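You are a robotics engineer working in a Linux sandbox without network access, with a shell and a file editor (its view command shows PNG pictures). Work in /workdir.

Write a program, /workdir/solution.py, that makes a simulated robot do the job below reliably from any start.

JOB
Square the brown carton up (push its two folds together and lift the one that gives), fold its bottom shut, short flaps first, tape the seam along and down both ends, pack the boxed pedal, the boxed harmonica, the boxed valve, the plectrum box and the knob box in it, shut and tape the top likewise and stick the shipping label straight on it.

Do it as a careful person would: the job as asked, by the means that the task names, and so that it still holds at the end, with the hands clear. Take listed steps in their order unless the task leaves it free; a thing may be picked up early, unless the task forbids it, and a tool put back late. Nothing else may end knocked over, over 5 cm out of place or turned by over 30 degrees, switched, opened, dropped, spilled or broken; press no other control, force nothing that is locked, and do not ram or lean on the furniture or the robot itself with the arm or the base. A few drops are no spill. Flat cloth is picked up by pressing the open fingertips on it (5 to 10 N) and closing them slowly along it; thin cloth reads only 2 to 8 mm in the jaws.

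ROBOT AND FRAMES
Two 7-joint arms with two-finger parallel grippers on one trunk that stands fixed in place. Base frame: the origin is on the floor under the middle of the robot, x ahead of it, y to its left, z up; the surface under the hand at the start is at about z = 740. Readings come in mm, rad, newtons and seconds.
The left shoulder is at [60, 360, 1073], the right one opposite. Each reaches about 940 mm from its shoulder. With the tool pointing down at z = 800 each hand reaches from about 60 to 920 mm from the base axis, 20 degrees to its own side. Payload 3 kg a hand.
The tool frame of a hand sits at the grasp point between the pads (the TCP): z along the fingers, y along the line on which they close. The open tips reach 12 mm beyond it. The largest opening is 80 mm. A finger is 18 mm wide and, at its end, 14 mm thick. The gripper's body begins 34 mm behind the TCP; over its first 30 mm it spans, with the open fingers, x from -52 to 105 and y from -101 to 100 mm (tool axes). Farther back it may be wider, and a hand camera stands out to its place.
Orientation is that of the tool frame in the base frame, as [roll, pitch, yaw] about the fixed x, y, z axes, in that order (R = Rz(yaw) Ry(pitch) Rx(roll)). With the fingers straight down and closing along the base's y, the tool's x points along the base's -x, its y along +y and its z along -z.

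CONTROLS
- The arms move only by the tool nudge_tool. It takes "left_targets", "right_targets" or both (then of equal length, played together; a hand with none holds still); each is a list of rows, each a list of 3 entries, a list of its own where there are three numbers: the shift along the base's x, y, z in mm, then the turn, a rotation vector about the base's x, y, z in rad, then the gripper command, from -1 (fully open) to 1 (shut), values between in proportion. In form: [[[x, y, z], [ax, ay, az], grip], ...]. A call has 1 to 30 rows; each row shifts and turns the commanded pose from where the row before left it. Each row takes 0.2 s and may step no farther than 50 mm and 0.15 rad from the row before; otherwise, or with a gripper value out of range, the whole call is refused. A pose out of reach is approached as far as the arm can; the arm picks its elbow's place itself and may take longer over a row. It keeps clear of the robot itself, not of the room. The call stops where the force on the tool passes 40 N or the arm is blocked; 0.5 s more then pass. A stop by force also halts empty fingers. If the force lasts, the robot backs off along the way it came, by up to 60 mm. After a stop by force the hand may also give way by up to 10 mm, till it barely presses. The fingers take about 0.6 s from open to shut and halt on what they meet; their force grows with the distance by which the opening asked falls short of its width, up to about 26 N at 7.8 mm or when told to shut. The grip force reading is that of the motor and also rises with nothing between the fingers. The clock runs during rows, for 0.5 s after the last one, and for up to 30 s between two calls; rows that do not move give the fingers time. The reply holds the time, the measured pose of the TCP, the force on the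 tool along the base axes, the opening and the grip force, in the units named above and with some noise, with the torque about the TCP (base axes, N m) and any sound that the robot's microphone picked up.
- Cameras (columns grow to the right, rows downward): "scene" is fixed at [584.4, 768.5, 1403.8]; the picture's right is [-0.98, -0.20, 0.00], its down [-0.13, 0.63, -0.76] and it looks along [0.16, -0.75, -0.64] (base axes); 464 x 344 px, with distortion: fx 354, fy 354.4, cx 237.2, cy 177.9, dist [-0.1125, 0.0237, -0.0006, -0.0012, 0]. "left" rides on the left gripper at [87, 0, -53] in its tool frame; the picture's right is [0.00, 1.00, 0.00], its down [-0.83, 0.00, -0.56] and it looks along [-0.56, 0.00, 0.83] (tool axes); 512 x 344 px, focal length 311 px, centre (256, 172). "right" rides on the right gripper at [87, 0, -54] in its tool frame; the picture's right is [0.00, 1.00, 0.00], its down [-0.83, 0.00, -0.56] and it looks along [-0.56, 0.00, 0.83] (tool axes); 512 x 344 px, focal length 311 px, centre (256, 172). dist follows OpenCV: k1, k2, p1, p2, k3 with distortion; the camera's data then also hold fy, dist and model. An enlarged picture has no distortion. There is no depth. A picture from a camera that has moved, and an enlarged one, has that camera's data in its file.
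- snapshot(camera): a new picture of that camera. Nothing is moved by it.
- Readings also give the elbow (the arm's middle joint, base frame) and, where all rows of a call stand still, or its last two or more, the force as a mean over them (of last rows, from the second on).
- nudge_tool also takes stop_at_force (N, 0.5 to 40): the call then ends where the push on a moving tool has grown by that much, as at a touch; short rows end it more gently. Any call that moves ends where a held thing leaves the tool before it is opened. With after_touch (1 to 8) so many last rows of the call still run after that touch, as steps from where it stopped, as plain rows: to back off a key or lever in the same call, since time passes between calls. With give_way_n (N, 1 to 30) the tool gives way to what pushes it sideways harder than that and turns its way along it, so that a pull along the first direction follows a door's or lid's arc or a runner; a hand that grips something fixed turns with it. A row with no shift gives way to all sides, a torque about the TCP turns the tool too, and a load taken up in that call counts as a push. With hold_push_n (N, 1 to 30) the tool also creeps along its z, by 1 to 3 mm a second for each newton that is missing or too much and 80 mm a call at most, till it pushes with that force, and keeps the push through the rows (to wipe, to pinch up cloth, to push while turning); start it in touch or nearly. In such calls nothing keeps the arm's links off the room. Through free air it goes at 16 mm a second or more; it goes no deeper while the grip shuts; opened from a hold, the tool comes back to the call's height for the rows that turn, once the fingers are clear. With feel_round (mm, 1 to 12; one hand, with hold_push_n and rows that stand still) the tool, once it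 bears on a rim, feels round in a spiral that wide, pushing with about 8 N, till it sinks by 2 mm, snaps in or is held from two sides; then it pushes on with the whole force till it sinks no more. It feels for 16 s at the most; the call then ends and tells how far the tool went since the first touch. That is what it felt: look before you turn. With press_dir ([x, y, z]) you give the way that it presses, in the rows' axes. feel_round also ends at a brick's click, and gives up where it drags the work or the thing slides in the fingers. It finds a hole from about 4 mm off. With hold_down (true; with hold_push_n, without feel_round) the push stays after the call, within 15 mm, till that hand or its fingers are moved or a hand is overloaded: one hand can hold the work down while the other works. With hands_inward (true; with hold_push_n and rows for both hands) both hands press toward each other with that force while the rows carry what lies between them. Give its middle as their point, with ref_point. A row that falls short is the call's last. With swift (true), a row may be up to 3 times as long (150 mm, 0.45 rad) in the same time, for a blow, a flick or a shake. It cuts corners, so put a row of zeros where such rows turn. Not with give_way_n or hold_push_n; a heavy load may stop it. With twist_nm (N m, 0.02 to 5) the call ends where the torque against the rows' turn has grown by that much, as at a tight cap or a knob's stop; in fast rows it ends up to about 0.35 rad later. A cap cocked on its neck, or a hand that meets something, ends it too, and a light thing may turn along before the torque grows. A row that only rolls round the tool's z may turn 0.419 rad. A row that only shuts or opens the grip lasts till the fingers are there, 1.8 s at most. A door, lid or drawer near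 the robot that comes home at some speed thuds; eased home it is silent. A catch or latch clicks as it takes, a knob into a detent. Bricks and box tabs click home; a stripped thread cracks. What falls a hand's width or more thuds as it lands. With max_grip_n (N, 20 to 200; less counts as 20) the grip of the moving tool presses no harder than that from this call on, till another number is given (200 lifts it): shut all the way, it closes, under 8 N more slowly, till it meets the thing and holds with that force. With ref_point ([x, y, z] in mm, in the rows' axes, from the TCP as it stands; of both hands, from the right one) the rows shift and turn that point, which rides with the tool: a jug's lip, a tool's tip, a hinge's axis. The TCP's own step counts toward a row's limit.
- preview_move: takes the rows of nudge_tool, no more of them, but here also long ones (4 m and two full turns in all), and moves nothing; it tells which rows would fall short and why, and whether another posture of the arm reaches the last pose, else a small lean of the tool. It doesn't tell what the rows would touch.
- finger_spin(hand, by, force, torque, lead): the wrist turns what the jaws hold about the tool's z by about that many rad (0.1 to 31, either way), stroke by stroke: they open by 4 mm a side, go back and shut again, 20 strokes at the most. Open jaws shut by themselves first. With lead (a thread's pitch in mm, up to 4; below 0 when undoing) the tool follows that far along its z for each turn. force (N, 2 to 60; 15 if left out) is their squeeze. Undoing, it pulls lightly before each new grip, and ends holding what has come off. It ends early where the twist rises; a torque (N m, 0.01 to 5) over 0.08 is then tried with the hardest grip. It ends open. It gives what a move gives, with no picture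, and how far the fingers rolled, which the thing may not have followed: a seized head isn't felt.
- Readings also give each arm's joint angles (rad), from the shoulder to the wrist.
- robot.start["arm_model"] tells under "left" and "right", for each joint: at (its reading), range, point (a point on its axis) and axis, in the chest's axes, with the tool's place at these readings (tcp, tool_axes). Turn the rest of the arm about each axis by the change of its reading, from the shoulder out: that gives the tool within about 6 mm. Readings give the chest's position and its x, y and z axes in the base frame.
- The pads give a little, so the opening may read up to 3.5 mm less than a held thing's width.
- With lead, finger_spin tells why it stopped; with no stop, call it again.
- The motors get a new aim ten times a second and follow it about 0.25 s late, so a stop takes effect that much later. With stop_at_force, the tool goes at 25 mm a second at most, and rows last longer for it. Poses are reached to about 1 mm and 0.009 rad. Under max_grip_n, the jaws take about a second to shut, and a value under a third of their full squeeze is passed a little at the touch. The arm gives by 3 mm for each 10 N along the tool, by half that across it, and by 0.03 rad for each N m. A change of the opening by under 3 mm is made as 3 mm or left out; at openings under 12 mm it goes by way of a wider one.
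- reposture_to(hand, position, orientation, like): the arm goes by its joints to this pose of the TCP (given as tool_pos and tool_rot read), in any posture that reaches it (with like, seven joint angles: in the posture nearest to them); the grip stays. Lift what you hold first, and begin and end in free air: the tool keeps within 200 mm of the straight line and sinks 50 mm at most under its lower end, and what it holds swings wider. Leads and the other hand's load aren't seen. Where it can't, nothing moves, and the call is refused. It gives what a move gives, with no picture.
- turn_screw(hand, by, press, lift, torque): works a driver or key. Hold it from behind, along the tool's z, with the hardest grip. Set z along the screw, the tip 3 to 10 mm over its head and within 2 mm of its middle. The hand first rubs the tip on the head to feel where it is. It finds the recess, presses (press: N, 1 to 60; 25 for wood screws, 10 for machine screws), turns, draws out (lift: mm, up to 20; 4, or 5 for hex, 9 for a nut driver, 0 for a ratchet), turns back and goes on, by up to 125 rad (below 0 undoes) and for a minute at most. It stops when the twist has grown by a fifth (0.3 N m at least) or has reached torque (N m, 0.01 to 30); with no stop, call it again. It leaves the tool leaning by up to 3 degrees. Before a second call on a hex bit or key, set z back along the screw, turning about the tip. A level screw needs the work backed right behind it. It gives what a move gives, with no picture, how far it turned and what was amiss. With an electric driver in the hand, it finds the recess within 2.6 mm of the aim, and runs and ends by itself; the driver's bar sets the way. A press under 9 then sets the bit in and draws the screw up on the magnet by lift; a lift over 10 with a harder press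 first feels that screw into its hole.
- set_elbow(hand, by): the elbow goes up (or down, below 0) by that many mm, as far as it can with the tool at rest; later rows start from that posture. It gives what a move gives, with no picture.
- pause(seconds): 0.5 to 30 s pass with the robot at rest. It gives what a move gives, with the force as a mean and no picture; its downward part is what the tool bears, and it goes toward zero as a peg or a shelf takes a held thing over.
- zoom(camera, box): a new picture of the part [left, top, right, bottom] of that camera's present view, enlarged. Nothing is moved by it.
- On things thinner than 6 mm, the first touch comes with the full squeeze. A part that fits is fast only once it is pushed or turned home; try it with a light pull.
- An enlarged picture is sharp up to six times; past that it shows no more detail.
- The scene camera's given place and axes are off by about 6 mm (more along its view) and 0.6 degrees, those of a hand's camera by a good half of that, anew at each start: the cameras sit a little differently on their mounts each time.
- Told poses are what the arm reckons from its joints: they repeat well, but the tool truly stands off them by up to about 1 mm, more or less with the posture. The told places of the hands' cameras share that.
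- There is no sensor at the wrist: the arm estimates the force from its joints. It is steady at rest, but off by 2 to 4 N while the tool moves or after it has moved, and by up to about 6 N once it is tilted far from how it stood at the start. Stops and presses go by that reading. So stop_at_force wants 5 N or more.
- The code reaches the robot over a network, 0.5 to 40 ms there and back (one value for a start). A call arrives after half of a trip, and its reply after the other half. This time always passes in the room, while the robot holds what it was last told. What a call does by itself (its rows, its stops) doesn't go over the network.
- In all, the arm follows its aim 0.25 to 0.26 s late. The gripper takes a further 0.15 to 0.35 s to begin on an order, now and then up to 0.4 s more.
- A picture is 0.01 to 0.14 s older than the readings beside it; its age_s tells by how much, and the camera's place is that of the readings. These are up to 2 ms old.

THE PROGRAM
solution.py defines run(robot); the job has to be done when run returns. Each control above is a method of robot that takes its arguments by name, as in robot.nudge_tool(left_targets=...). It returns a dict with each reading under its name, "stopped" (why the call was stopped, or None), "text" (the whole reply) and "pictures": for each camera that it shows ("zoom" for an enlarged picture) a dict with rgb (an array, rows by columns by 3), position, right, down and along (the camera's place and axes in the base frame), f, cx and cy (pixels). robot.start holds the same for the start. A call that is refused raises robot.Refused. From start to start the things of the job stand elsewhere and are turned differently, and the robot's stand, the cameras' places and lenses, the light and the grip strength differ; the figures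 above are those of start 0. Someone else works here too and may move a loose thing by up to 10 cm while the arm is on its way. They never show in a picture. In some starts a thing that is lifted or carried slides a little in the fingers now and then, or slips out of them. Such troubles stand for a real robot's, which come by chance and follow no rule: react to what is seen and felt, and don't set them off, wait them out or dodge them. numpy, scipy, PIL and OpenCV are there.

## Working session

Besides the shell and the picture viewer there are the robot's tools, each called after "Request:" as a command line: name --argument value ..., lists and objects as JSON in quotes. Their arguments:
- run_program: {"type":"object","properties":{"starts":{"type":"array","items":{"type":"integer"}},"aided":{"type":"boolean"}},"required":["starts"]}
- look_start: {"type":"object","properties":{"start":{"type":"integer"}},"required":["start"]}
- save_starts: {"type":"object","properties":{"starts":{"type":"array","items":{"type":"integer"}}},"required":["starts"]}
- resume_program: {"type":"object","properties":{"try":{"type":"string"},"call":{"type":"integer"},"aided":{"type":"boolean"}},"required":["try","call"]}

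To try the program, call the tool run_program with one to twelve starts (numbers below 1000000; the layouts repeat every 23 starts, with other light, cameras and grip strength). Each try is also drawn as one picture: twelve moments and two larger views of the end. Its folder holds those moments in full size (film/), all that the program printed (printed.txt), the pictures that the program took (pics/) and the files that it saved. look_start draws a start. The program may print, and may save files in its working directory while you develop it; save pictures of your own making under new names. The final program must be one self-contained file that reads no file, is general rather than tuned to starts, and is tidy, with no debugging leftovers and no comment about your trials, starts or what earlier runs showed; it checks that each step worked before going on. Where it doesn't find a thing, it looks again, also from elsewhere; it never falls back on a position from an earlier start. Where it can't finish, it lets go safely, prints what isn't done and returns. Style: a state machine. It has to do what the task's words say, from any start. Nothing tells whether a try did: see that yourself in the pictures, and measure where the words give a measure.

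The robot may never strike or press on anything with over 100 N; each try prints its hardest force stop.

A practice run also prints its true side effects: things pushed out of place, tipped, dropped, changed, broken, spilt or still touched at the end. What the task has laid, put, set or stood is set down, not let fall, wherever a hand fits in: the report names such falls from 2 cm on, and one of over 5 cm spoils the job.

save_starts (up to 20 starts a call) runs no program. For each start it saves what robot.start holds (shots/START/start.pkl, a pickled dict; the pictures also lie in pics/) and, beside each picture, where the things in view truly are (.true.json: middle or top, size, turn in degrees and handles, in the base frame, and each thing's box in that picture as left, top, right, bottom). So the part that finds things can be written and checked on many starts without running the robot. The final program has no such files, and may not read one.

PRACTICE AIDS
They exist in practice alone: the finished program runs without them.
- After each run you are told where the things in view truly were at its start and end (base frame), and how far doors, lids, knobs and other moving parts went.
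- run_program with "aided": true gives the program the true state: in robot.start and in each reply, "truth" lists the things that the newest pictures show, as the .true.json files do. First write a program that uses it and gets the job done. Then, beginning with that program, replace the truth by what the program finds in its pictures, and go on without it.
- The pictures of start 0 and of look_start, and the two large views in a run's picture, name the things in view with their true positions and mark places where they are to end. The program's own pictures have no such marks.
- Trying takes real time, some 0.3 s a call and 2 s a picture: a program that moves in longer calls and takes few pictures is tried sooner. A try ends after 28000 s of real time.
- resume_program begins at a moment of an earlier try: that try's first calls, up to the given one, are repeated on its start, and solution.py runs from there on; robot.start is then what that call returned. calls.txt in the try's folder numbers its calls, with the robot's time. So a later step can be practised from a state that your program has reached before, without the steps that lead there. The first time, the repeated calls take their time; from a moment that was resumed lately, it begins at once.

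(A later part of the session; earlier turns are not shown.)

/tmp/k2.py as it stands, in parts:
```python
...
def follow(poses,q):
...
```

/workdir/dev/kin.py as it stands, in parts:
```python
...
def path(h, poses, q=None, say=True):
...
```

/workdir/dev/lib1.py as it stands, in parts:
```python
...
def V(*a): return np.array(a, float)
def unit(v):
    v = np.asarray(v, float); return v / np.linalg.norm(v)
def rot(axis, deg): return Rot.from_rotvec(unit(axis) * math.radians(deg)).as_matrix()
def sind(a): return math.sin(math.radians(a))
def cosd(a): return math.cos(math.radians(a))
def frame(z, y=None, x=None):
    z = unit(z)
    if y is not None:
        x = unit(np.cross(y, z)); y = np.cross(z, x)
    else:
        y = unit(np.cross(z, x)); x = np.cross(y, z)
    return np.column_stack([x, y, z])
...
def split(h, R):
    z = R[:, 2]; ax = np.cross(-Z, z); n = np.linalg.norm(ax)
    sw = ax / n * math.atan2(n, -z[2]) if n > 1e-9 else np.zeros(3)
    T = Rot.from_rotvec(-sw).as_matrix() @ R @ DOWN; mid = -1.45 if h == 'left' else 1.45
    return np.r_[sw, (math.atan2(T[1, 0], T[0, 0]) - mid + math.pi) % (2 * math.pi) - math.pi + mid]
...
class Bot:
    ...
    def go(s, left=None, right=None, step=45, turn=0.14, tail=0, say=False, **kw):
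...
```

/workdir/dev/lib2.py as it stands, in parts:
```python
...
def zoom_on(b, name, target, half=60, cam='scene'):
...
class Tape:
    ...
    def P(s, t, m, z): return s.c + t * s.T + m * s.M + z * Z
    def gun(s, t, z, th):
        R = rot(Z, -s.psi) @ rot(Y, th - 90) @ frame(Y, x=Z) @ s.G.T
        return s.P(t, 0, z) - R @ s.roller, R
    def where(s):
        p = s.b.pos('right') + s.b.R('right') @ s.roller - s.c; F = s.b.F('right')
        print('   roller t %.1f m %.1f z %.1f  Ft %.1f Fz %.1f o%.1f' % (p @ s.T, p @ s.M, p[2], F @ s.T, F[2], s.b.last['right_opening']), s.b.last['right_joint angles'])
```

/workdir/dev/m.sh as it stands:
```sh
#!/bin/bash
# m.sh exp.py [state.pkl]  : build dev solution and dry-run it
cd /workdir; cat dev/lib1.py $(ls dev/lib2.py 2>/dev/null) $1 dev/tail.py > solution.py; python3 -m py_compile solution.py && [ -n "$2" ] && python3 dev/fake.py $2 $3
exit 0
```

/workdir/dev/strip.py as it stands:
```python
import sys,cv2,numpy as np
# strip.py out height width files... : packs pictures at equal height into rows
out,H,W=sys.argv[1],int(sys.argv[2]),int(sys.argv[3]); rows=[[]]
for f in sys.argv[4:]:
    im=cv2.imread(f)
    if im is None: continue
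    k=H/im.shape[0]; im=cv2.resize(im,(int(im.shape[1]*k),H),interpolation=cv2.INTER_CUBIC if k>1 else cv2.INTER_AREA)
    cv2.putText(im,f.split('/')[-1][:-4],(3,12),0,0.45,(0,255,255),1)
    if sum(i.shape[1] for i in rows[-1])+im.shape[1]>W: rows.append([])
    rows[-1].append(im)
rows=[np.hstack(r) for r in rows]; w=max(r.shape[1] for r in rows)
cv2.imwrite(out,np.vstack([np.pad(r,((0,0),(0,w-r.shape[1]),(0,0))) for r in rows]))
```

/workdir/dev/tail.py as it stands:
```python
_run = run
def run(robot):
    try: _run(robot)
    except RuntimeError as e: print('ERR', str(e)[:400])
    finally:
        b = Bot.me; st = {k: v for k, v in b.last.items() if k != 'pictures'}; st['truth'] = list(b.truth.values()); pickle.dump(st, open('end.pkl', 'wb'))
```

Request:
resume_program --try "runs/039_start0" --call 212 --aided true

```text
start 0: the program ran to its end; ended at 420 s after 19 calls; force stops 0; side effects: order gun is still touched; order valve is still touched; picture: runs/040_start0/film.png
truly, at the start (base frame, mm): brown carton middle [740.0, 44.0, 742.0], turned -88.0 degrees; boxed pedal middle [875.0, 295.0, 764.0], turned -90.0 degrees; brown carton inside top [695.0, 42.0, 818.0], turned -88.0 degrees; boxed harmonica middle [795.0, 295.0, 757.0], turned -90.0 degrees; boxed valve middle [725.0, 295.0, 759.0], turned -90.0 degrees; plectrum box middle [655.0, 337.0, 756.0], turned -90.0 degrees; knob box middle [655.0, 253.0, 758.0], turned -90.0 degrees; shipping label middle [774.0, -450.0, 815.0], turned -90.0 degrees; brown carton back bottom flap middle [657.0, -109.0, 751.0], turned to 0.0 degrees (shut 90.0, open 0.0); red tape gun middle [770.0, -290.0, 769.0], turned 0.0 degrees; brown carton back wall middle [745.0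, -106.0, 751.0], turned to 178.0 degrees (shut 90.0, open 0.0); brown carton back top flap middle [834.0, -103.0, 751.0], turned to 0.0 degrees (shut 90.0, open 0.0); brown carton left bottom flap middle [654.0, 76.0, 748.0], turned to 0.0 degrees (shut 90.0, open 0.0); goods board middle [765.0, 295.0, 744.0], turned -90.0 degrees; brown carton front bottom flap middle [651.0, 40.0, 742.0], turned to 0.0 degrees (shut 90.0, open 0.0); label feeder middle [800.0, -450.0, 777.0], turned -90.0 degrees
truly, at the end (base frame, mm): brown carton middle [640.0, -77.0, 866.0], turned -32.0 degrees; boxed pedal middle [875.0, 295.0, 764.0], turned -90.0 degrees; brown carton inside top [681.0, -12.0, 911.0], turned -32.0 degrees; shipping label middle [774.0, -450.0, 815.0], turned -90.0 degrees; red tape gun middle [540.0, 75.0, 1062.0], turned 62.0 degrees; brown carton back wall middle [718.0, 55.0, 866.0], turned to 88.5 degrees (shut 90.0, open 0.0); brown carton left wall middle [584.0, 48.0, 866.0], turned to 91.5 degrees (shut 90.0, open 0.0); brown carton left bottom flap middle [617.0, 29.0, 913.0], turned to 90.0 degrees (shut 90.0, open 0.0); brown carton back bottom flap middle [698.0, 23.0, 917.0], turned to 90.3 degrees (shut 90.0, open 0.0); brown carton left top flap middle [584.0, 48.0, 782.0], turned to -0.0 degrees (shut 90.0, open 0.0); brown carton back top flap middle [718.0, 55.0, 778.0], turned to 0.8 degrees (shut 90.0, open 0.0); goods board middle [765.0, 295.0, 744.0], turned -90.0 degrees; brown carton front bottom flap middle [660.0, -45.0, 917.0], turned to 90.2 degrees (shut 90.0, open 0.0); carton leaflet middle [1090.0, 210.0, 873.0], turned -90.0 degrees; lantern pane middle [857.0, 347.0, 523.0], turned -90.0 degrees
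truly, parts that move: brown carton back bottom flap turns from 90 (shut) to 0 (open) degrees: 0 at the start, 0 to 90.3 on the way, 90.3 at the end; brown carton back wall turns from 90 (shut) to 0 (open) degrees: 178 at the start, 88.5 to 178 on the way, 88.5 at the end; brown carton back top flap turns from 90 (shut) to 0 (open) degrees: 0 at the start, 0 to 0.8 on the way, 0.8 at the end; brown carton left bottom flap turns from 90 (shut) to 0 (open) degrees: 0 at the start, 0 to 90 on the way, 90 at the end; brown carton front bottom flap turns from 90 (shut) to 0 (open) degrees: 0 at the start, 0 to 90.3 on the way, 90.2 at the end; brown carton left wall turns from 90 (shut) to 0 (open) degrees: 91.5 at the start, 91.5 to 91.5 on the way, 91.5 at the end; brown carton left top flap turns from 90 (shut) to 0 (open) degrees: -0 at the start, -0 to -0 on the way, -0 at the end; kitchen scale tare button slides from 0 (shut) to 2 (open) mm: -0 at the start, -0 to -0 on the way, -0 at the end
t409 l p[645. 191. 878.] e0 F[-0.  3.  1.] o0.0 stopped in row 28 (left hand): the arm was blocked (hand on something outside); the comman
   roller t 165.7 m 1.4 z 937.3  Ft 2.7 Fz -9.8 o21.8 [2.285, 1.058, -1.691, 2.258, 2.492, 0.827, 1.155]
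> c0 t409 ([640, -78, 866], -32.0, 90) bb=90 bt=1 fb=90 lb=90 gun [-40.2  17.1  12.3] FL [-0.  3.  1.] FR [ -2.   1. -10.] []
   roller t 173.9 m -0.8 z 914.9  Ft 1.2 Fz -7.4 o21.8 [2.211, 0.963, -1.648, 2.257, 2.471, 0.89, 1.216]
> c1 t411 ([640, -78, 866], -32.0, 90) bb=90 bt=1 fb=90 lb=90 gun [-39.9  16.9  11.9] FL [-0.  3.  1.] FR [-2. -1. -7.] []
   roller t 173.4 m 0.2 z 894.3  Ft 1.2 Fz -7.5 o21.8 [2.136, 0.934, -1.595, 2.255, 2.491, 0.948, 1.234]
> c2 t413 ([640, -78, 866], -32.0, 90) bb=90 bt=1 fb=90 lb=90 gun [-39.5  17.1  12.6] FL [-0.  4.  1.] FR [-2. -1. -8.] []
   roller t 169.7 m -0.0 z 878.2  Ft 2.7 Fz -7.2 o21.8 [2.07, 0.909, -1.546, 2.25, 2.503, 0.988, 1.232]
> c3 t414 None bb=90 bt=1 fb=90 lb=90 gun [-40.5  17.   12. ] FL [-0.  4.  1.] FR [-3.  0. -7.] []
   roller t 175.1 m 1.3 z 881.5  Ft 7.3 Fz 7.2 o21.8 [1.965, 0.845, -1.506, 2.222, 2.452, 1.066, 1.33]
> c4 t416 None bb=90 bt=1 fb=90 lb=90 gun [-39.6  16.9  13.1] FL [-1.  4.  1.] FR [-7.  2.  7.] []
   roller t 215.1 m 0.6 z 919.8  Ft -0.6 Fz -8.6 o21.8 [2.222, 0.892, -1.649, 2.258, 2.433, 0.909, 1.346]
> c5 t420 ([640, -77, 866], -32.0, 90) bb=90 bt=1 fb=90 lb=90 gun [-40.1  17.5  12.3] FL [-1.  4.  1.] FR [-1. -2. -9.] []
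```

```bash
cd /workdir; python3 dev/strip.py tmp/a.png 300 1400 runs/040_start0/c{0,1,2,3,4,5}.png
```

```text
(no output)
```

View /workdir/tmp/a.png

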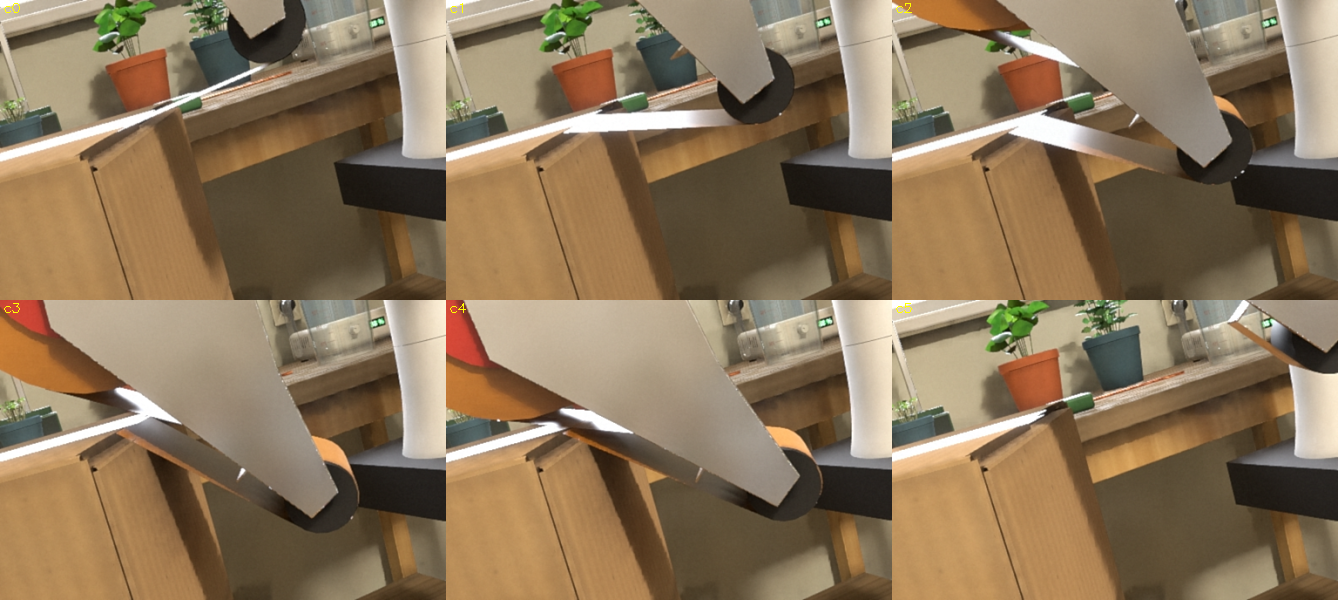

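```bash
cd /workdir
cat > dev/e19.py <<'EOF'
def run(robot):
    b = Bot(robot); b.strict = False; k = Tape(b, (679.5, -12), 32); T, M, gun = k.T, k.M, k.gun
    b.go(left=(None,), tail=5, hold_push_n=26, hold_down=True)
    for n, d in enumerate((3, 5, 7, 10)):
        b.go(right=[gun(-150, 940, 110), gun(-140, 864, 115), gun(-128, 864, 115)], step=20); k.where()
        b.go(right=gun(-125.5 + d, 864, 115), step=3, tail=3); k.where()
        b.go(right=gun(-125.5 + d, 894, 115), step=5); k.where()
        b.go(right=[gun(-140, 900, 110), gun(-135, 955, 100)], step=10); zoom_on(b, 'w%d' % n, k.P(-115, 0, 915), 35)
EOF
dev/m.sh dev/e19.py runs/036_start0/end.pkl
```

```text
dry run ok 22 calls 35 s
```

Request:
resume_program --try "runs/036_start0" --call 179 --aided true

```text
start 0: the program ran to its end; ended at 386 s after 22 calls; force stops 0; side effects: order carton back bottom is still touched; order carton front bottom is still touched; order gun is still touched; picture: runs/041_start0/film.png
truly, at the start (base frame, mm): brown carton middle [740.0, 44.0, 742.0], turned -88.0 degrees; boxed pedal middle [875.0, 295.0, 764.0], turned -90.0 degrees; brown carton inside top [695.0, 42.0, 818.0], turned -88.0 degrees; boxed harmonica middle [795.0, 295.0, 757.0], turned -90.0 degrees; boxed valve middle [725.0, 295.0, 759.0], turned -90.0 degrees; plectrum box middle [655.0, 337.0, 756.0], turned -90.0 degrees; knob box middle [655.0, 253.0, 758.0], turned -90.0 degrees; shipping label middle [774.0, -450.0, 815.0], turned -90.0 degrees; brown carton back bottom flap middle [657.0, -109.0, 751.0], turned to 0.0 degrees (shut 90.0, open 0.0); red tape gun middle [770.0, -290.0, 769.0], turned 0.0 degrees; brown carton back wall middle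 [745.0, -106.0, 751.0], turned to 178.0 degrees (shut 90.0, open 0.0); brown carton back top flap middle [834.0, -103.0, 751.0], turned to 0.0 degrees (shut 90.0, open 0.0); brown carton left bottom flap middle [654.0, 76.0, 748.0], turned to 0.0 degrees (shut 90.0, open 0.0); goods board middle [765.0, 295.0, 744.0], turned -90.0 degrees; brown carton front bottom flap middle [651.0, 40.0, 742.0], turned to 0.0 degrees (shut 90.0, open 0.0); label feeder middle [800.0, -450.0, 777.0], turned -90.0 degrees
truly, at the end (base frame, mm): brown carton middle [640.0, -78.0, 866.0], turned -32.0 degrees; boxed pedal middle [875.0, 295.0, 764.0], turned -90.0 degrees; brown carton inside top [680.0, -13.0, 911.0], turned -32.0 degrees; boxed harmonica middle [795.0, 295.0, 757.0], turned -90.0 degrees; boxed valve middle [725.0, 295.0, 759.0], turned -90.0 degrees; plectrum box middle [655.0, 337.0, 756.0], turned -90.0 degrees; knob box middle [655.0, 253.0, 758.0], turned -90.0 degrees; shipping label middle [774.0, -450.0, 815.0], turned -90.0 degrees; brown carton left bottom flap middle [617.0, 28.0, 913.0], turned to 90.0 degrees (shut 90.0, open 0.0); brown carton back bottom flap middle [697.0, 22.0, 917.0], turned to 90.3 degrees (shut 90.0, open 0.0); red tape gun middle [855.0, -123.0, 1083.0], turned 147.0 degrees; brown carton front bottom flap middle [660.0, -46.0, 917.0], turned to 90.3 degrees (shut 90.0, open 0.0); brown carton left wall middle [584.0, 47.0, 866.0], turned to 91.5 degrees (shut 90.0, open 0.0); brown carton back wall middle [717.0, 55.0, 866.0], turned to 88.5 degrees (shut 90.0, open 0.0); brown carton right bottom flap middle [741.0, -52.0, 913.0], turned to 90.0 degrees (shut 90.0, open 0.0); brown carton left top flap middle [584.0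, 47.0, 781.0], turned to -0.0 degrees (shut 90.0, open 0.0)
truly, parts that move: brown carton back bottom flap turns from 90 (shut) to 0 (open) degrees: 0 at the start, 0 to 90.3 on the way, 90.3 at the end; brown carton back wall turns from 90 (shut) to 0 (open) degrees: 178 at the start, 88.5 to 178 on the way, 88.5 at the end; brown carton back top flap turns from 90 (shut) to 0 (open) degrees: 0 at the start, 0 to 0 on the way, 0 at the end; brown carton left bottom flap turns from 90 (shut) to 0 (open) degrees: 0 at the start, 0 to 90 on the way, 90 at the end; brown carton front bottom flap turns from 90 (shut) to 0 (open) degrees: 0 at the start, 0 to 90.3 on the way, 90.3 at the end; brown carton left wall turns from 90 (shut) to 0 (open) degrees: 91.5 at the start, 91.5 to 91.5 on the way, 91.5 at the end; brown carton right bottom flap turns from 90 (shut) to 0 (open) degrees: 90 at the start, 90 to 90 on the way, 90 at the end; brown carton left top flap turns from 90 (shut) to 0 (open) degrees: -0 at the start, -0 to -0 on the way, -0 at the end
   roller t -127.9 m -0.4 z 864.2  Ft 1.5 Fz -6.7 o21.8 [-0.202, 0.937, 0.553, 1.208, 1.155, 0.733, 1.669]
   roller t -125.2 m -0.6 z 863.3  Ft -1.6 Fz -7.9 o22.0 [-0.208, 0.925, 0.559, 1.23, 1.162, 0.723, 1.646]
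   roller t -125.1 m -0.9 z 892.9  Ft -3.2 Fz -8.8 o22.0 [-0.208, 0.88, 0.555, 1.236, 1.152, 0.733, 1.693]
> w0 t361 ([640, -78, 866], -32.0, 90) bb=90 fb=90 lb=90 rb=90 gun [-41.3  17.4  13. ] FL [-5.  4. 25.] FR [-2. -1. -8.] []
   roller t -127.7 m 0.1 z 864.4  Ft -0.7 Fz -7.8 o21.8 [-0.206, 0.939, 0.555, 1.21, 1.161, 0.737, 1.66]
   roller t -125.0 m -0.3 z 862.7  Ft -3.2 Fz -8.4 o22.0 [-0.215, 0.918, 0.565, 1.244, 1.18, 0.716, 1.623]
   roller t -124.6 m -0.7 z 891.9  Ft -1.2 Fz -7.8 o22.0 [-0.211, 0.874, 0.56, 1.248, 1.162, 0.728, 1.676]
> w1 t369 ([640, -78, 866], -32.0, 90) bb=90 fb=90 lb=90 rb=90 gun [-41.   16.5  13.4] FL [-4.  3. 25.] FR [-1. -1. -8.] []
   roller t -128.0 m -1.9 z 863.4  Ft 1.6 Fz -7.7 o21.8 [-0.22, 0.944, 0.578, 1.211, 1.133, 0.73, 1.67]
   roller t -124.1 m -1.3 z 862.2  Ft -4.4 Fz -6.6 o22.0 [-0.232, 0.922, 0.593, 1.255, 1.155, 0.702, 1.623]
   roller t -123.0 m -1.6 z 892.2  Ft -3.9 Fz -8.5 o22.0 [-0.232, 0.876, 0.59, 1.26, 1.145, 0.712, 1.674]
> w2 t378 ([640, -78, 866], -32.0, 90) bb=90 fb=90 lb=90 rb=90 gun [-41.   16.8  13.1] FL [-3.  3. 26.] FR [-2. -1. -8.] []
   roller t -127.0 m -1.3 z 863.1  Ft 0.3 Fz -6.4 o21.8 [-0.22, 0.941, 0.578, 1.218, 1.143, 0.723, 1.663]
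   roller t -121.1 m -1.6 z 861.0  Ft -4.4 Fz -6.7 o22.4 [-0.234, 0.911, 0.595, 1.274, 1.169, 0.695, 1.611]
   roller t -119.7 m -1.4 z 891.5  Ft -3.3 Fz -8.4 o22.4 [-0.232, 0.866, 0.59, 1.278, 1.155, 0.707, 1.663]
> w3 t386 ([640, -78, 866], -32.0, 90) bb=90 fb=90 lb=90 rb=90 gun [-42.3  17.3  13.4] FL [-3.  3. 26.] FR [-1. -2. -7.] []
```

```bash
cd /workdir; python3 dev/strip.py tmp/a.png 260 1500 runs/041_start0/w{0,1,2,3}.png
```

```text
(no output)
```

View /workdir/tmp/a.png

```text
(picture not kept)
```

```bash
cd /workdir
cat > /tmp/k3.py <<'EOF'
import sys; sys.path.insert(0,'/workdir/dev'); import kin
exec(open('/tmp/k2.py').read().split("if __name__")[0])
rng=np.random.default_rng(0)
def swivel(q):
    pt=kin.fk('right',q)[3]; S,E,W=pt[0],pt[3],pt[4]; u=unit(W-S); up=unit(Z-u*u[2]); r=np.cross(u,up); e=E-S
    return math.degrees(math.atan2(e@r,e@up))   # + = elbow out to the right
def starts(p,R,n=60):
    out={}
    for i in range(n):
        q=np.clip(kin.q0('right')+rng.normal(size=7)*[.8,.5,1,.4,1.6,.6,1.5],lo+.1,hi-.1)
        q,e,a=kin.ik('right',p,R,q,it=50)
        if max(e,a)<1 and np.minimum(q-lo,hi-q).min()>.1 and abs(q[0])<1.8 and abs(q[2])<2:
            out.setdefault((q[5]>0,round(swivel(q)/25)),q)
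    return out
dl=float(sys.argv[1])
G = rot(Y, dl); roller = G@V(-183,-32.3,0)
for psi in eval(sys.argv[2]):
    T = V(-cosd(psi), sind(psi), 0)
    xc=556+10+113.5*abs(cosd(psi))+78.5*sind(psi)
    for yc in (-130,-40,50):
      for top in (918.5,848):
        c1=V(xc,yc,0)
        def gun(t, z, th):
            R = rot(Z, -psi) @ rot(Y, th - 90) @ frame(Y, x=Z) @ G.T
            return c1 + t * T + (z+top) * Z - R @ roller, R
        line=''
        for key,q in sorted(starts(*gun(-150,30,110),40).items()):
            if not -2<=key[1]<=4: continue
            o=follow([gun(-120,-55,115),gun(-120,10,110),gun(-100,10,90),gun(60,10,90),gun(122,10,35),gun(120,-60,35),gun(128,-70,60)],q)
            line+=' %s%d:%s'%('+' if key[0] else '-',key[1]*25, ('E%.0f'%max(v[0] for v in o)) if max(v[0] for v in o)>1.5 else 'm%.1fj%.1f'%(min(v[1] for v in o),max(v[3] for v in o)))
        print(psi,yc,int(top),line,flush=True)
EOF
(python3 /tmp/k3.py 17.4 "(20,35,50)" > /tmp/o1 &  python3 /tmp/k3.py 17.4 "(60,70,80)" > /tmp/o2; wait); cat /tmp/o1 /tmp/o2
```

```text
20 -130 918 
20 -130 848 
20 -40 918 
20 -40 848 
20 50 918 
20 50 848 
35 -130 918  +-25:E17 +0:E17 +25:E17 +50:E58
35 -130 848  +-50:E54 +-25:E29 +0:E29 +25:E30 +50:E54
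35 -40 918  +-50:E10 +-25:E10 +0:E10 +25:E10 +50:E48
35 -40 848  +-50:E21 +-25:E21 +0:E21 +25:E21
35 50 918  +-25:E4 +0:E4 +25:E36
35 50 848  +-50:E14 +-25:E14 +0:E14 +25:E14 +50:E45
50 -130 918  +-25:E3 +0:E3 +25:E3 +100:m0.0j0.3
50 -130 848  +-50:E14 +-25:E14 +0:E14 +25:E14 +75:E48
50 -40 918  +-25:m0.0j0.5 +0:m0.0j1.0 +25:m0.0j1.1 +75:E21 +100:m0.1j0.5
50 -40 848  +-25:E6 +0:E6 +25:E6 +50:E41 +75:E30
50 50 918  +-50:m0.1j0.2 +-25:m0.0j0.2 +0:m0.0j0.5 +25:m0.0j0.6 +75:m0.0j0.4
50 50 848  +-25:m0.0j0.4 +0:m0.0j0.5 +25:m0.0j0.7 +50:m0.0j0.7 +75:E12
60 -130 918  +-50:m0.0j0.2 +-25:m0.0j0.5 +0:m0.0j1.2 +25:m0.0j1.6 +100:m0.0j0.3
60 -130 848  -50:m0.1j0.2 +-25:E4 +0:E4 +25:E4 +50:E4
60 -40 918  -50:m0.0j0.5 +-25:m0.0j0.2 +0:m0.0j0.5 +25:m0.0j0.5
60 -40 848  -50:E24 -75:E28 +-50:m0.0j0.2 +-25:m0.0j0.3 +0:m0.0j0.4 +25:m0.0j0.6
60 50 918  -50:m0.4j0.2 -75:E10 +-50:E3 +-25:E3 +0:E3 +25:E3 +75:m0.2j0.2
60 50 848  -25:E13 -50:m0.0j0.2 -75:E22 +-50:E6 +-25:E6 +0:E6 +25:E6
70 -130 918  -50:m0.0j0.2 +0:m0.0j1.1 +25:m0.0j1.2 +75:m0.2j0.2
70 -130 848  -50:E30 -75:m0.0j0.2 +-50:m0.0j0.2 +-25:m0.0j0.3 +0:m0.0j0.7 +75:m0.2j0.2
70 -40 918  +-50:E3 +-25:E3 +0:E3 +25:E3
70 -40 848  +-25:E4 +0:E4 +75:m0.0j0.2
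70 50 918  +-50:E40 +0:E40 +25:E40 +50:m0.0j0.2
70 50 848  +-50:E44 +-25:E44 +0:E44 +25:E44 +75:m0.0j0.2
80 -130 918  +-25:E4 +0:E4 +50:E19 +75:m0.2j0.2 +100:E19
80 -130 848  +-25:E4 +0:E4 +75:m0.0j0.2
80 -40 918  +-50:E33 +-25:E33 +0:E33 +50:m0.0j0.2 +75:m0.0j0.2 +100:m0.0j0.2
80 -40 848  +-25:E35 +0:E35
80 50 918  +-50:E73 +-25:E73 +25:m0.0j0.2 +50:m0.0j0.2 +75:m0.1j0.2
80 50 848  +75:E8
```

```bash
cd /workdir; cat > dev/ana.py <<'EOF'
"""self-motion of an arm: all postures for one pose, by joint 7"""
import sys; sys.path.insert(0,'/workdir/dev'); import kin, numpy as np, math
Z=np.array([0,0,1.])
def swivel(h,q):
    pt=kin.fk(h,q)[3]; S,E,W=pt[0],pt[3],pt[4]; u=(W-S)/np.linalg.norm(W-S); up=Z-u*u[2]; up/=np.linalg.norm(up); r=np.cross(u,up); e=E-S
    return math.degrees(math.atan2(e@r,e@up)), np.linalg.norm(W-S), E
if __name__=='__main__':
    for h in ('right',):
        p,R,ax,pt=kin.fk(h,np.zeros(7)); np.set_printoptions(precision=2,suppress=True)
        print(p,R,ax,pt,sep='\n')
EOF
python3 dev/ana.py
```

```text
[ -28.   -359.92 1980.02]
[[ 1.  0. -0.]
 [-0.  1.  0.]
 [ 0. -0.  1.]]
[[ 0.  0.  1.]
 [-0.  1.  0.]
 [-0.  0.  1.]
 [ 0.  1.  0.]
 [ 0.  0.  1.]
 [ 0.  1. -0.]
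 [-0.  0.  1.]]
[[  60.   -360.   1073.  ]
 [  60.   -360.   1073.  ]
 [  59.99 -359.97 1389.02]
 [ 142.46 -360.01 1389.03]
 [  60.   -360.   1773.  ]
 [  60.   -360.   1773.  ]
 [ -28.02 -359.99 1880.02]]
```

```bash
cd /workdir; cat > dev/ana.py <<'EOF'
"""all postures of an arm for one pose, by joint 7 (closed form)"""
import sys; sys.path.insert(0,'/workdir/dev'); import kin, numpy as np, math
from scipy.spatial.transform import Rotation as Rot
Z=np.array([0,0,1.])
def Rz(a): return Rot.from_rotvec(np.outer(a,[0,0,1])).as_matrix()
def Ry(a): return Rot.from_rotvec(np.outer(a,[0,1,0])).as_matrix()
def postures(h,p,R,n=120):
    S=np.array([60,360 if h=='left' else -360,1073.]); lo,hi=np.array(kin._M[h]['range']).T
    R0=kin.fk(h,np.zeros(7))[1]
    q7=np.linspace(lo[6],hi[6],n); R6=(R@R0.T)@Rz(-q7); W=p-R6@np.array([-88,0,207.]); d=np.linalg.norm(W-S,axis=1)
    a,b=math.hypot(316,82.5),math.hypot(384,82.5); c=(d*d-a*a-b*b)/(2*a*b); ok=np.abs(c)<1
    q4=np.arccos(np.clip(c,-1,1))+math.atan2(82.5,316)+math.atan2(82.5,384)
    v=np.array([82.5,0,-384.])+Ry(-q4)@np.array([-82.5,0,-316.]); u=np.einsum('nji,nj->ni',R6,S-W); out=[]
    r=np.hypot(u[:,0],u[:,2]); ph=np.arctan2(-u[:,0],u[:,2]); ok&=np.abs(v[:,2])<r
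    for s in (1,-1):
        q6=(ph+s*np.arccos(np.clip(v[:,2]/r,-1,1))+1.5)%(2*np.pi)-1.5
        w=np.einsum('nij,nj->ni',Ry(q6),u); q5=-np.arctan2(w[:,1]*np.sign(v[:,0]),w[:,0]*np.sign(v[:,0]))
        R3=R6@Ry(-q6)@Rz(-q5)@Ry(-q4); e=Rot.from_matrix(R3).as_euler('ZYZ'); E=S+R3@np.array([82.5,0,316])
        uu=(W-S)/d[:,None]; up=Z-uu*uu[:,2:]; up/=np.linalg.norm(up,axis=1)[:,None]; sw=np.degrees(np.arctan2(((E-S)*np.cross(uu,up)).sum(1),((E-S)*up).sum(1)))
        for f in (0,1):
            ee=e if not f else np.c_[e[:,0]%(2*np.pi)-np.pi,-e[:,1],e[:,2]%(2*np.pi)-np.pi]
            q=np.c_[ee,q4,q5,q6,q7]; m=np.minimum(q-lo,hi-q).min(1); k=ok&(m>0)
            out.append(np.c_[q,m,sw,d,E][k])
    return np.vstack(out)
if __name__=='__main__':
    q=np.array([.3,.5,.4,1.5,-2,.7,.4]); p,R=kin.fk('right',q)[:2]; o=postures('right',p,R,400)
    print(len(o),o[np.argmin(np.abs(o[:,:7]-q).max(1))].round(2), max(np.linalg.norm(kin.fk('right',x[:7])[0]-p) for x in o[::10]))
EOF
python3 dev/ana.py 2>&1 | tail -3; cat > /tmp/k4.py <<'EOF'
import sys,warnings; warnings.simplefilter('ignore'); sys.path.insert(0,'/workdir/dev'); import kin, ana
exec(open('/workdir/dev/lib1.py').read())
def plot(psi,yc,top,dl):
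    G = rot(Y, dl); roller = G@V(-183,-32.3,0)
    T = V(-cosd(psi), sind(psi), 0); xc=556+10+113.5*abs(cosd(psi))+78.5*sind(psi); c1=V(xc,yc,0)
    def gun(t, z, th):
        R = rot(Z, -psi) @ rot(Y, th - 90) @ frame(Y, x=Z) @ G.T
        return c1 + t * T + (z+top) * Z - R @ roller, R
    K=np.array([(-120,-55,112),(-120,10,110),(-100,10,95),(-20,10,90),(60,10,90),(100,10,65),(122,10,37),(120,-60,37),(128,-70,60)],float)
    st=np.vstack([np.linspace(a,b,6,endpoint=False) for a,b in zip(K,K[1:])])
    im=np.zeros((130,len(st)*4+4,3),np.uint8)+40; im[65]=90
    for i,s in enumerate(st):
        o=ana.postures('right',*gun(*s),300)
        for x in o[np.argsort(o[:,7])]:
            if abs(x[8])>128 or x[9]>700: continue
            k=min(1,.35+x[7]*1.6); col=(0,0,255) if x[5]<0 else (0,255,0) if x[4]<0 else (255,128,0)
            j=0 if x[5]<0 else 1 if x[4]<0 else 2
            im[int(65+x[8]/2),i*4:i*4+4,(2,1,0)[j]]=255*k
    cv2.putText(im,'%d %d %d'%(psi,yc,dl),(2,10),0,.35,(255,255,255)); return im
dl=float(sys.argv[1])
cv2.imwrite('/workdir/tmp/a.png',np.vstack([np.hstack([plot(psi,yc,top,dl) for psi in (30,40,50,60,70,80)]) for yc in (-130,-40,50) for top in (918.5,848)]))
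EOF
time python3 /tmp/k4.py 17.4
```

```text
373 [ 2.9000e-01  5.0000e-01  4.1000e-01  1.5000e+00 -2.0000e+00  7.0000e-01
  4.0000e-01  8.6000e-01  1.1580e+01  6.2622e+02  2.5965e+02 -2.6584e+02
  1.3137e+03] 0.1623329183014924
real	0m5.115s
user	0m5.247s
sys	0m0.044s
```

View /workdir/tmp/a.png

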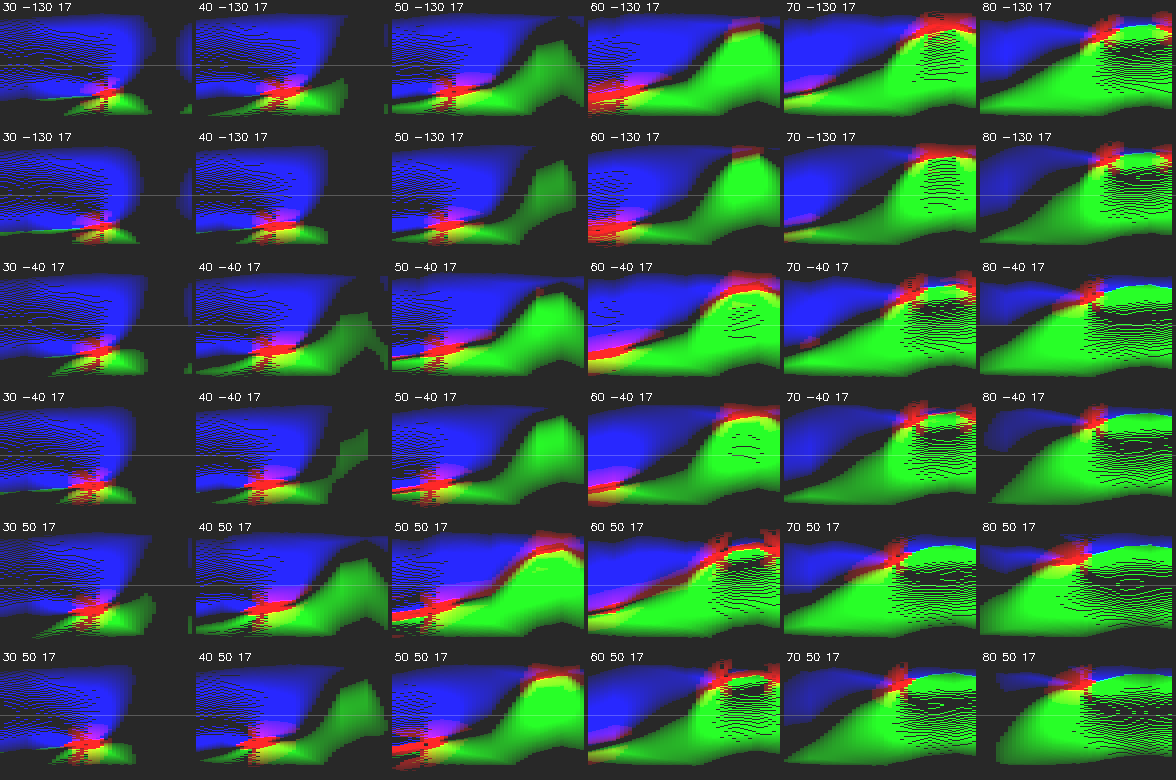

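```bash
cd /workdir; sed -i 's/for psi in (30,40,50,60,70,80)/for psi in (65,75,85,90,100)/; s/for yc in (-130,-40,50)/for yc in (-140,-40,70)/' /tmp/k4.py; python3 /tmp/k4.py 17.4; cat > /tmp/k5.py <<'EOF'
import sys,warnings; warnings.simplefilter('ignore'); sys.path.insert(0,'/workdir/dev'); import kin, ana
exec(open('/tmp/k2.py').read().split("if __name__")[0])
dl=float(sys.argv[1]); G = rot(Y, dl); roller = G@V(-183,-32.3,0)
for psi in eval(sys.argv[2]):
    T = V(-cosd(psi), sind(psi), 0); xc=556+10+113.5*abs(cosd(psi))+78.5*sind(psi)+float(sys.argv[3])
    for yc in (-140,-70,0,70):
      line=''
      for top in (918.5,848):
        c1=V(xc,yc,0)
        def gun(t, z, th):
            R = rot(Z, -psi) @ rot(Y, th - 90) @ frame(Y, x=Z) @ G.T
            return c1 + t * T + (z+top) * Z - R @ roller, R
        o=ana.postures('right',*gun(-120,-55,110),300); o=o[(o[:,4]<0)&(o[:,5]>0)&(abs(o[:,0])<2)]
        if not len(o): line+=' | none'; continue
        x=o[np.argmax(o[:,7])]
        f=follow([gun(-120,10,110),gun(-100,10,90),gun(60,10,90),gun(122,10,37),gun(120,-60,37),gun(128,-70,60)],x[:7])
        line+=' | m%.2f sw%3.0f E%s -> e%.0f m%.2f SW%.0f j%.1f %s'%(x[7],x[8],x[10:].round().astype(int),max(v[0] for v in f),min(v[1] for v in f),max(v[2] for v in f),max(v[3] for v in f),x[:7].round(1) if top<900 else '')
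      print(psi,yc,line)
EOF
python3 /tmp/k5.py 17.4 "(70,80,90)" 0;  python3 /tmp/k5.py 17.4 "(90,)" 40
```

```text
70 -140  | m0.36 sw 74 E[ 235 -632 1122] -> e0 m0.35 SW558 j0.2  | m0.19 sw 81 E[ 238 -634 1063] -> e0 m0.16 SW561 j0.2 [-1.2  1.5  1.3  1.8 -2.7  0.1 -1.7]
70 -70  | m0.28 sw 80 E[ 257 -619 1103] -> e0 m0.36 SW551 j0.2  | m0.12 sw 87 E[ 259 -618 1046] -> e0 m0.17 SW554 j0.1 [-1.2  1.6  1.4  1.9 -2.7  0.3 -1.6]
70 0  | m0.23 sw 84 E[ 285 -596 1088] -> e0 m0.29 SW602 j0.2  | m0.06 sw 90 E[ 285 -593 1033] -> e0 m0.13 SW606 j0.2 [-1.1  1.7  1.4  1.9 -2.8  0.4 -1.6]
70 70  | m0.18 sw 87 E[ 316 -563 1078] -> e0 m0.24 SW656 j0.2  | m0.01 sw 94 E[ 313 -559 1019] -> e0 m0.07 SW662 j0.2 [-0.9  1.7  1.5  1.9 -2.8  0.5 -1.6]
80 -140  | m0.20 sw 86 E[ 175 -666 1082] -> e0 m0.27 SW540 j0.2  | m0.04 sw 92 E[ 174 -662 1024] -> e0 m0.11 SW542 j0.1 [-1.5  1.7  1.4  2.1 -2.8  0.4 -1.6]
80 -70  | m0.15 sw 89 E[ 209 -651 1070] -> e0 m0.21 SW590 j0.2  | none
80 0  | m0.10 sw 88 E[ 249 -626 1077] -> e0 m0.18 SW643 j0.2  | none
80 70  | m0.10 sw 63 E[ 285 -558 1203] -> e0 m0.19 SW700 j0.2  | none
90 -140  | m0.10 sw 92 E[ 124 -680 1055] -> e0 m0.14 SW578 j0.2  | none
90 -70  | m0.07 sw 73 E[ 174 -652 1165] -> e0 m0.17 SW632 j0.2  | none
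90 0  | m0.14 sw 44 E[ 206 -544 1300] -> e0 m0.22 SW686 j0.2  | none
90 70  | m0.28 sw 22 E[ 209 -422 1357] -> e188 m0.07 SW719 j0.3  | m0.17 sw  8 E[ 221 -337 1356] -> e120 m0.18 SW719 j0.4 [-0.1  0.3  0.5  2.3 -2.7  0.8 -0. ]
90 -140  | m0.11 sw 92 E[ 158 -671 1059] -> e0 m0.16 SW602 j0.2  | none
90 -70  | m0.08 sw 73 E[ 203 -640 1161] -> e0 m0.17 SW654 j0.2  | none
90 0  | m0.14 sw 45 E[ 232 -538 1286] -> e0 m0.22 SW706 j0.3  | none
90 70  | m0.26 sw 24 E[ 235 -420 1342] -> e62 m0.01 SW719 j0.4  | m0.15 sw 11 E[ 249 -346 1339] -> e292 m0.00 SW719 j0.4 [-0.1  0.4  0.5  2.2 -2.7  0.7 -0.1]
```

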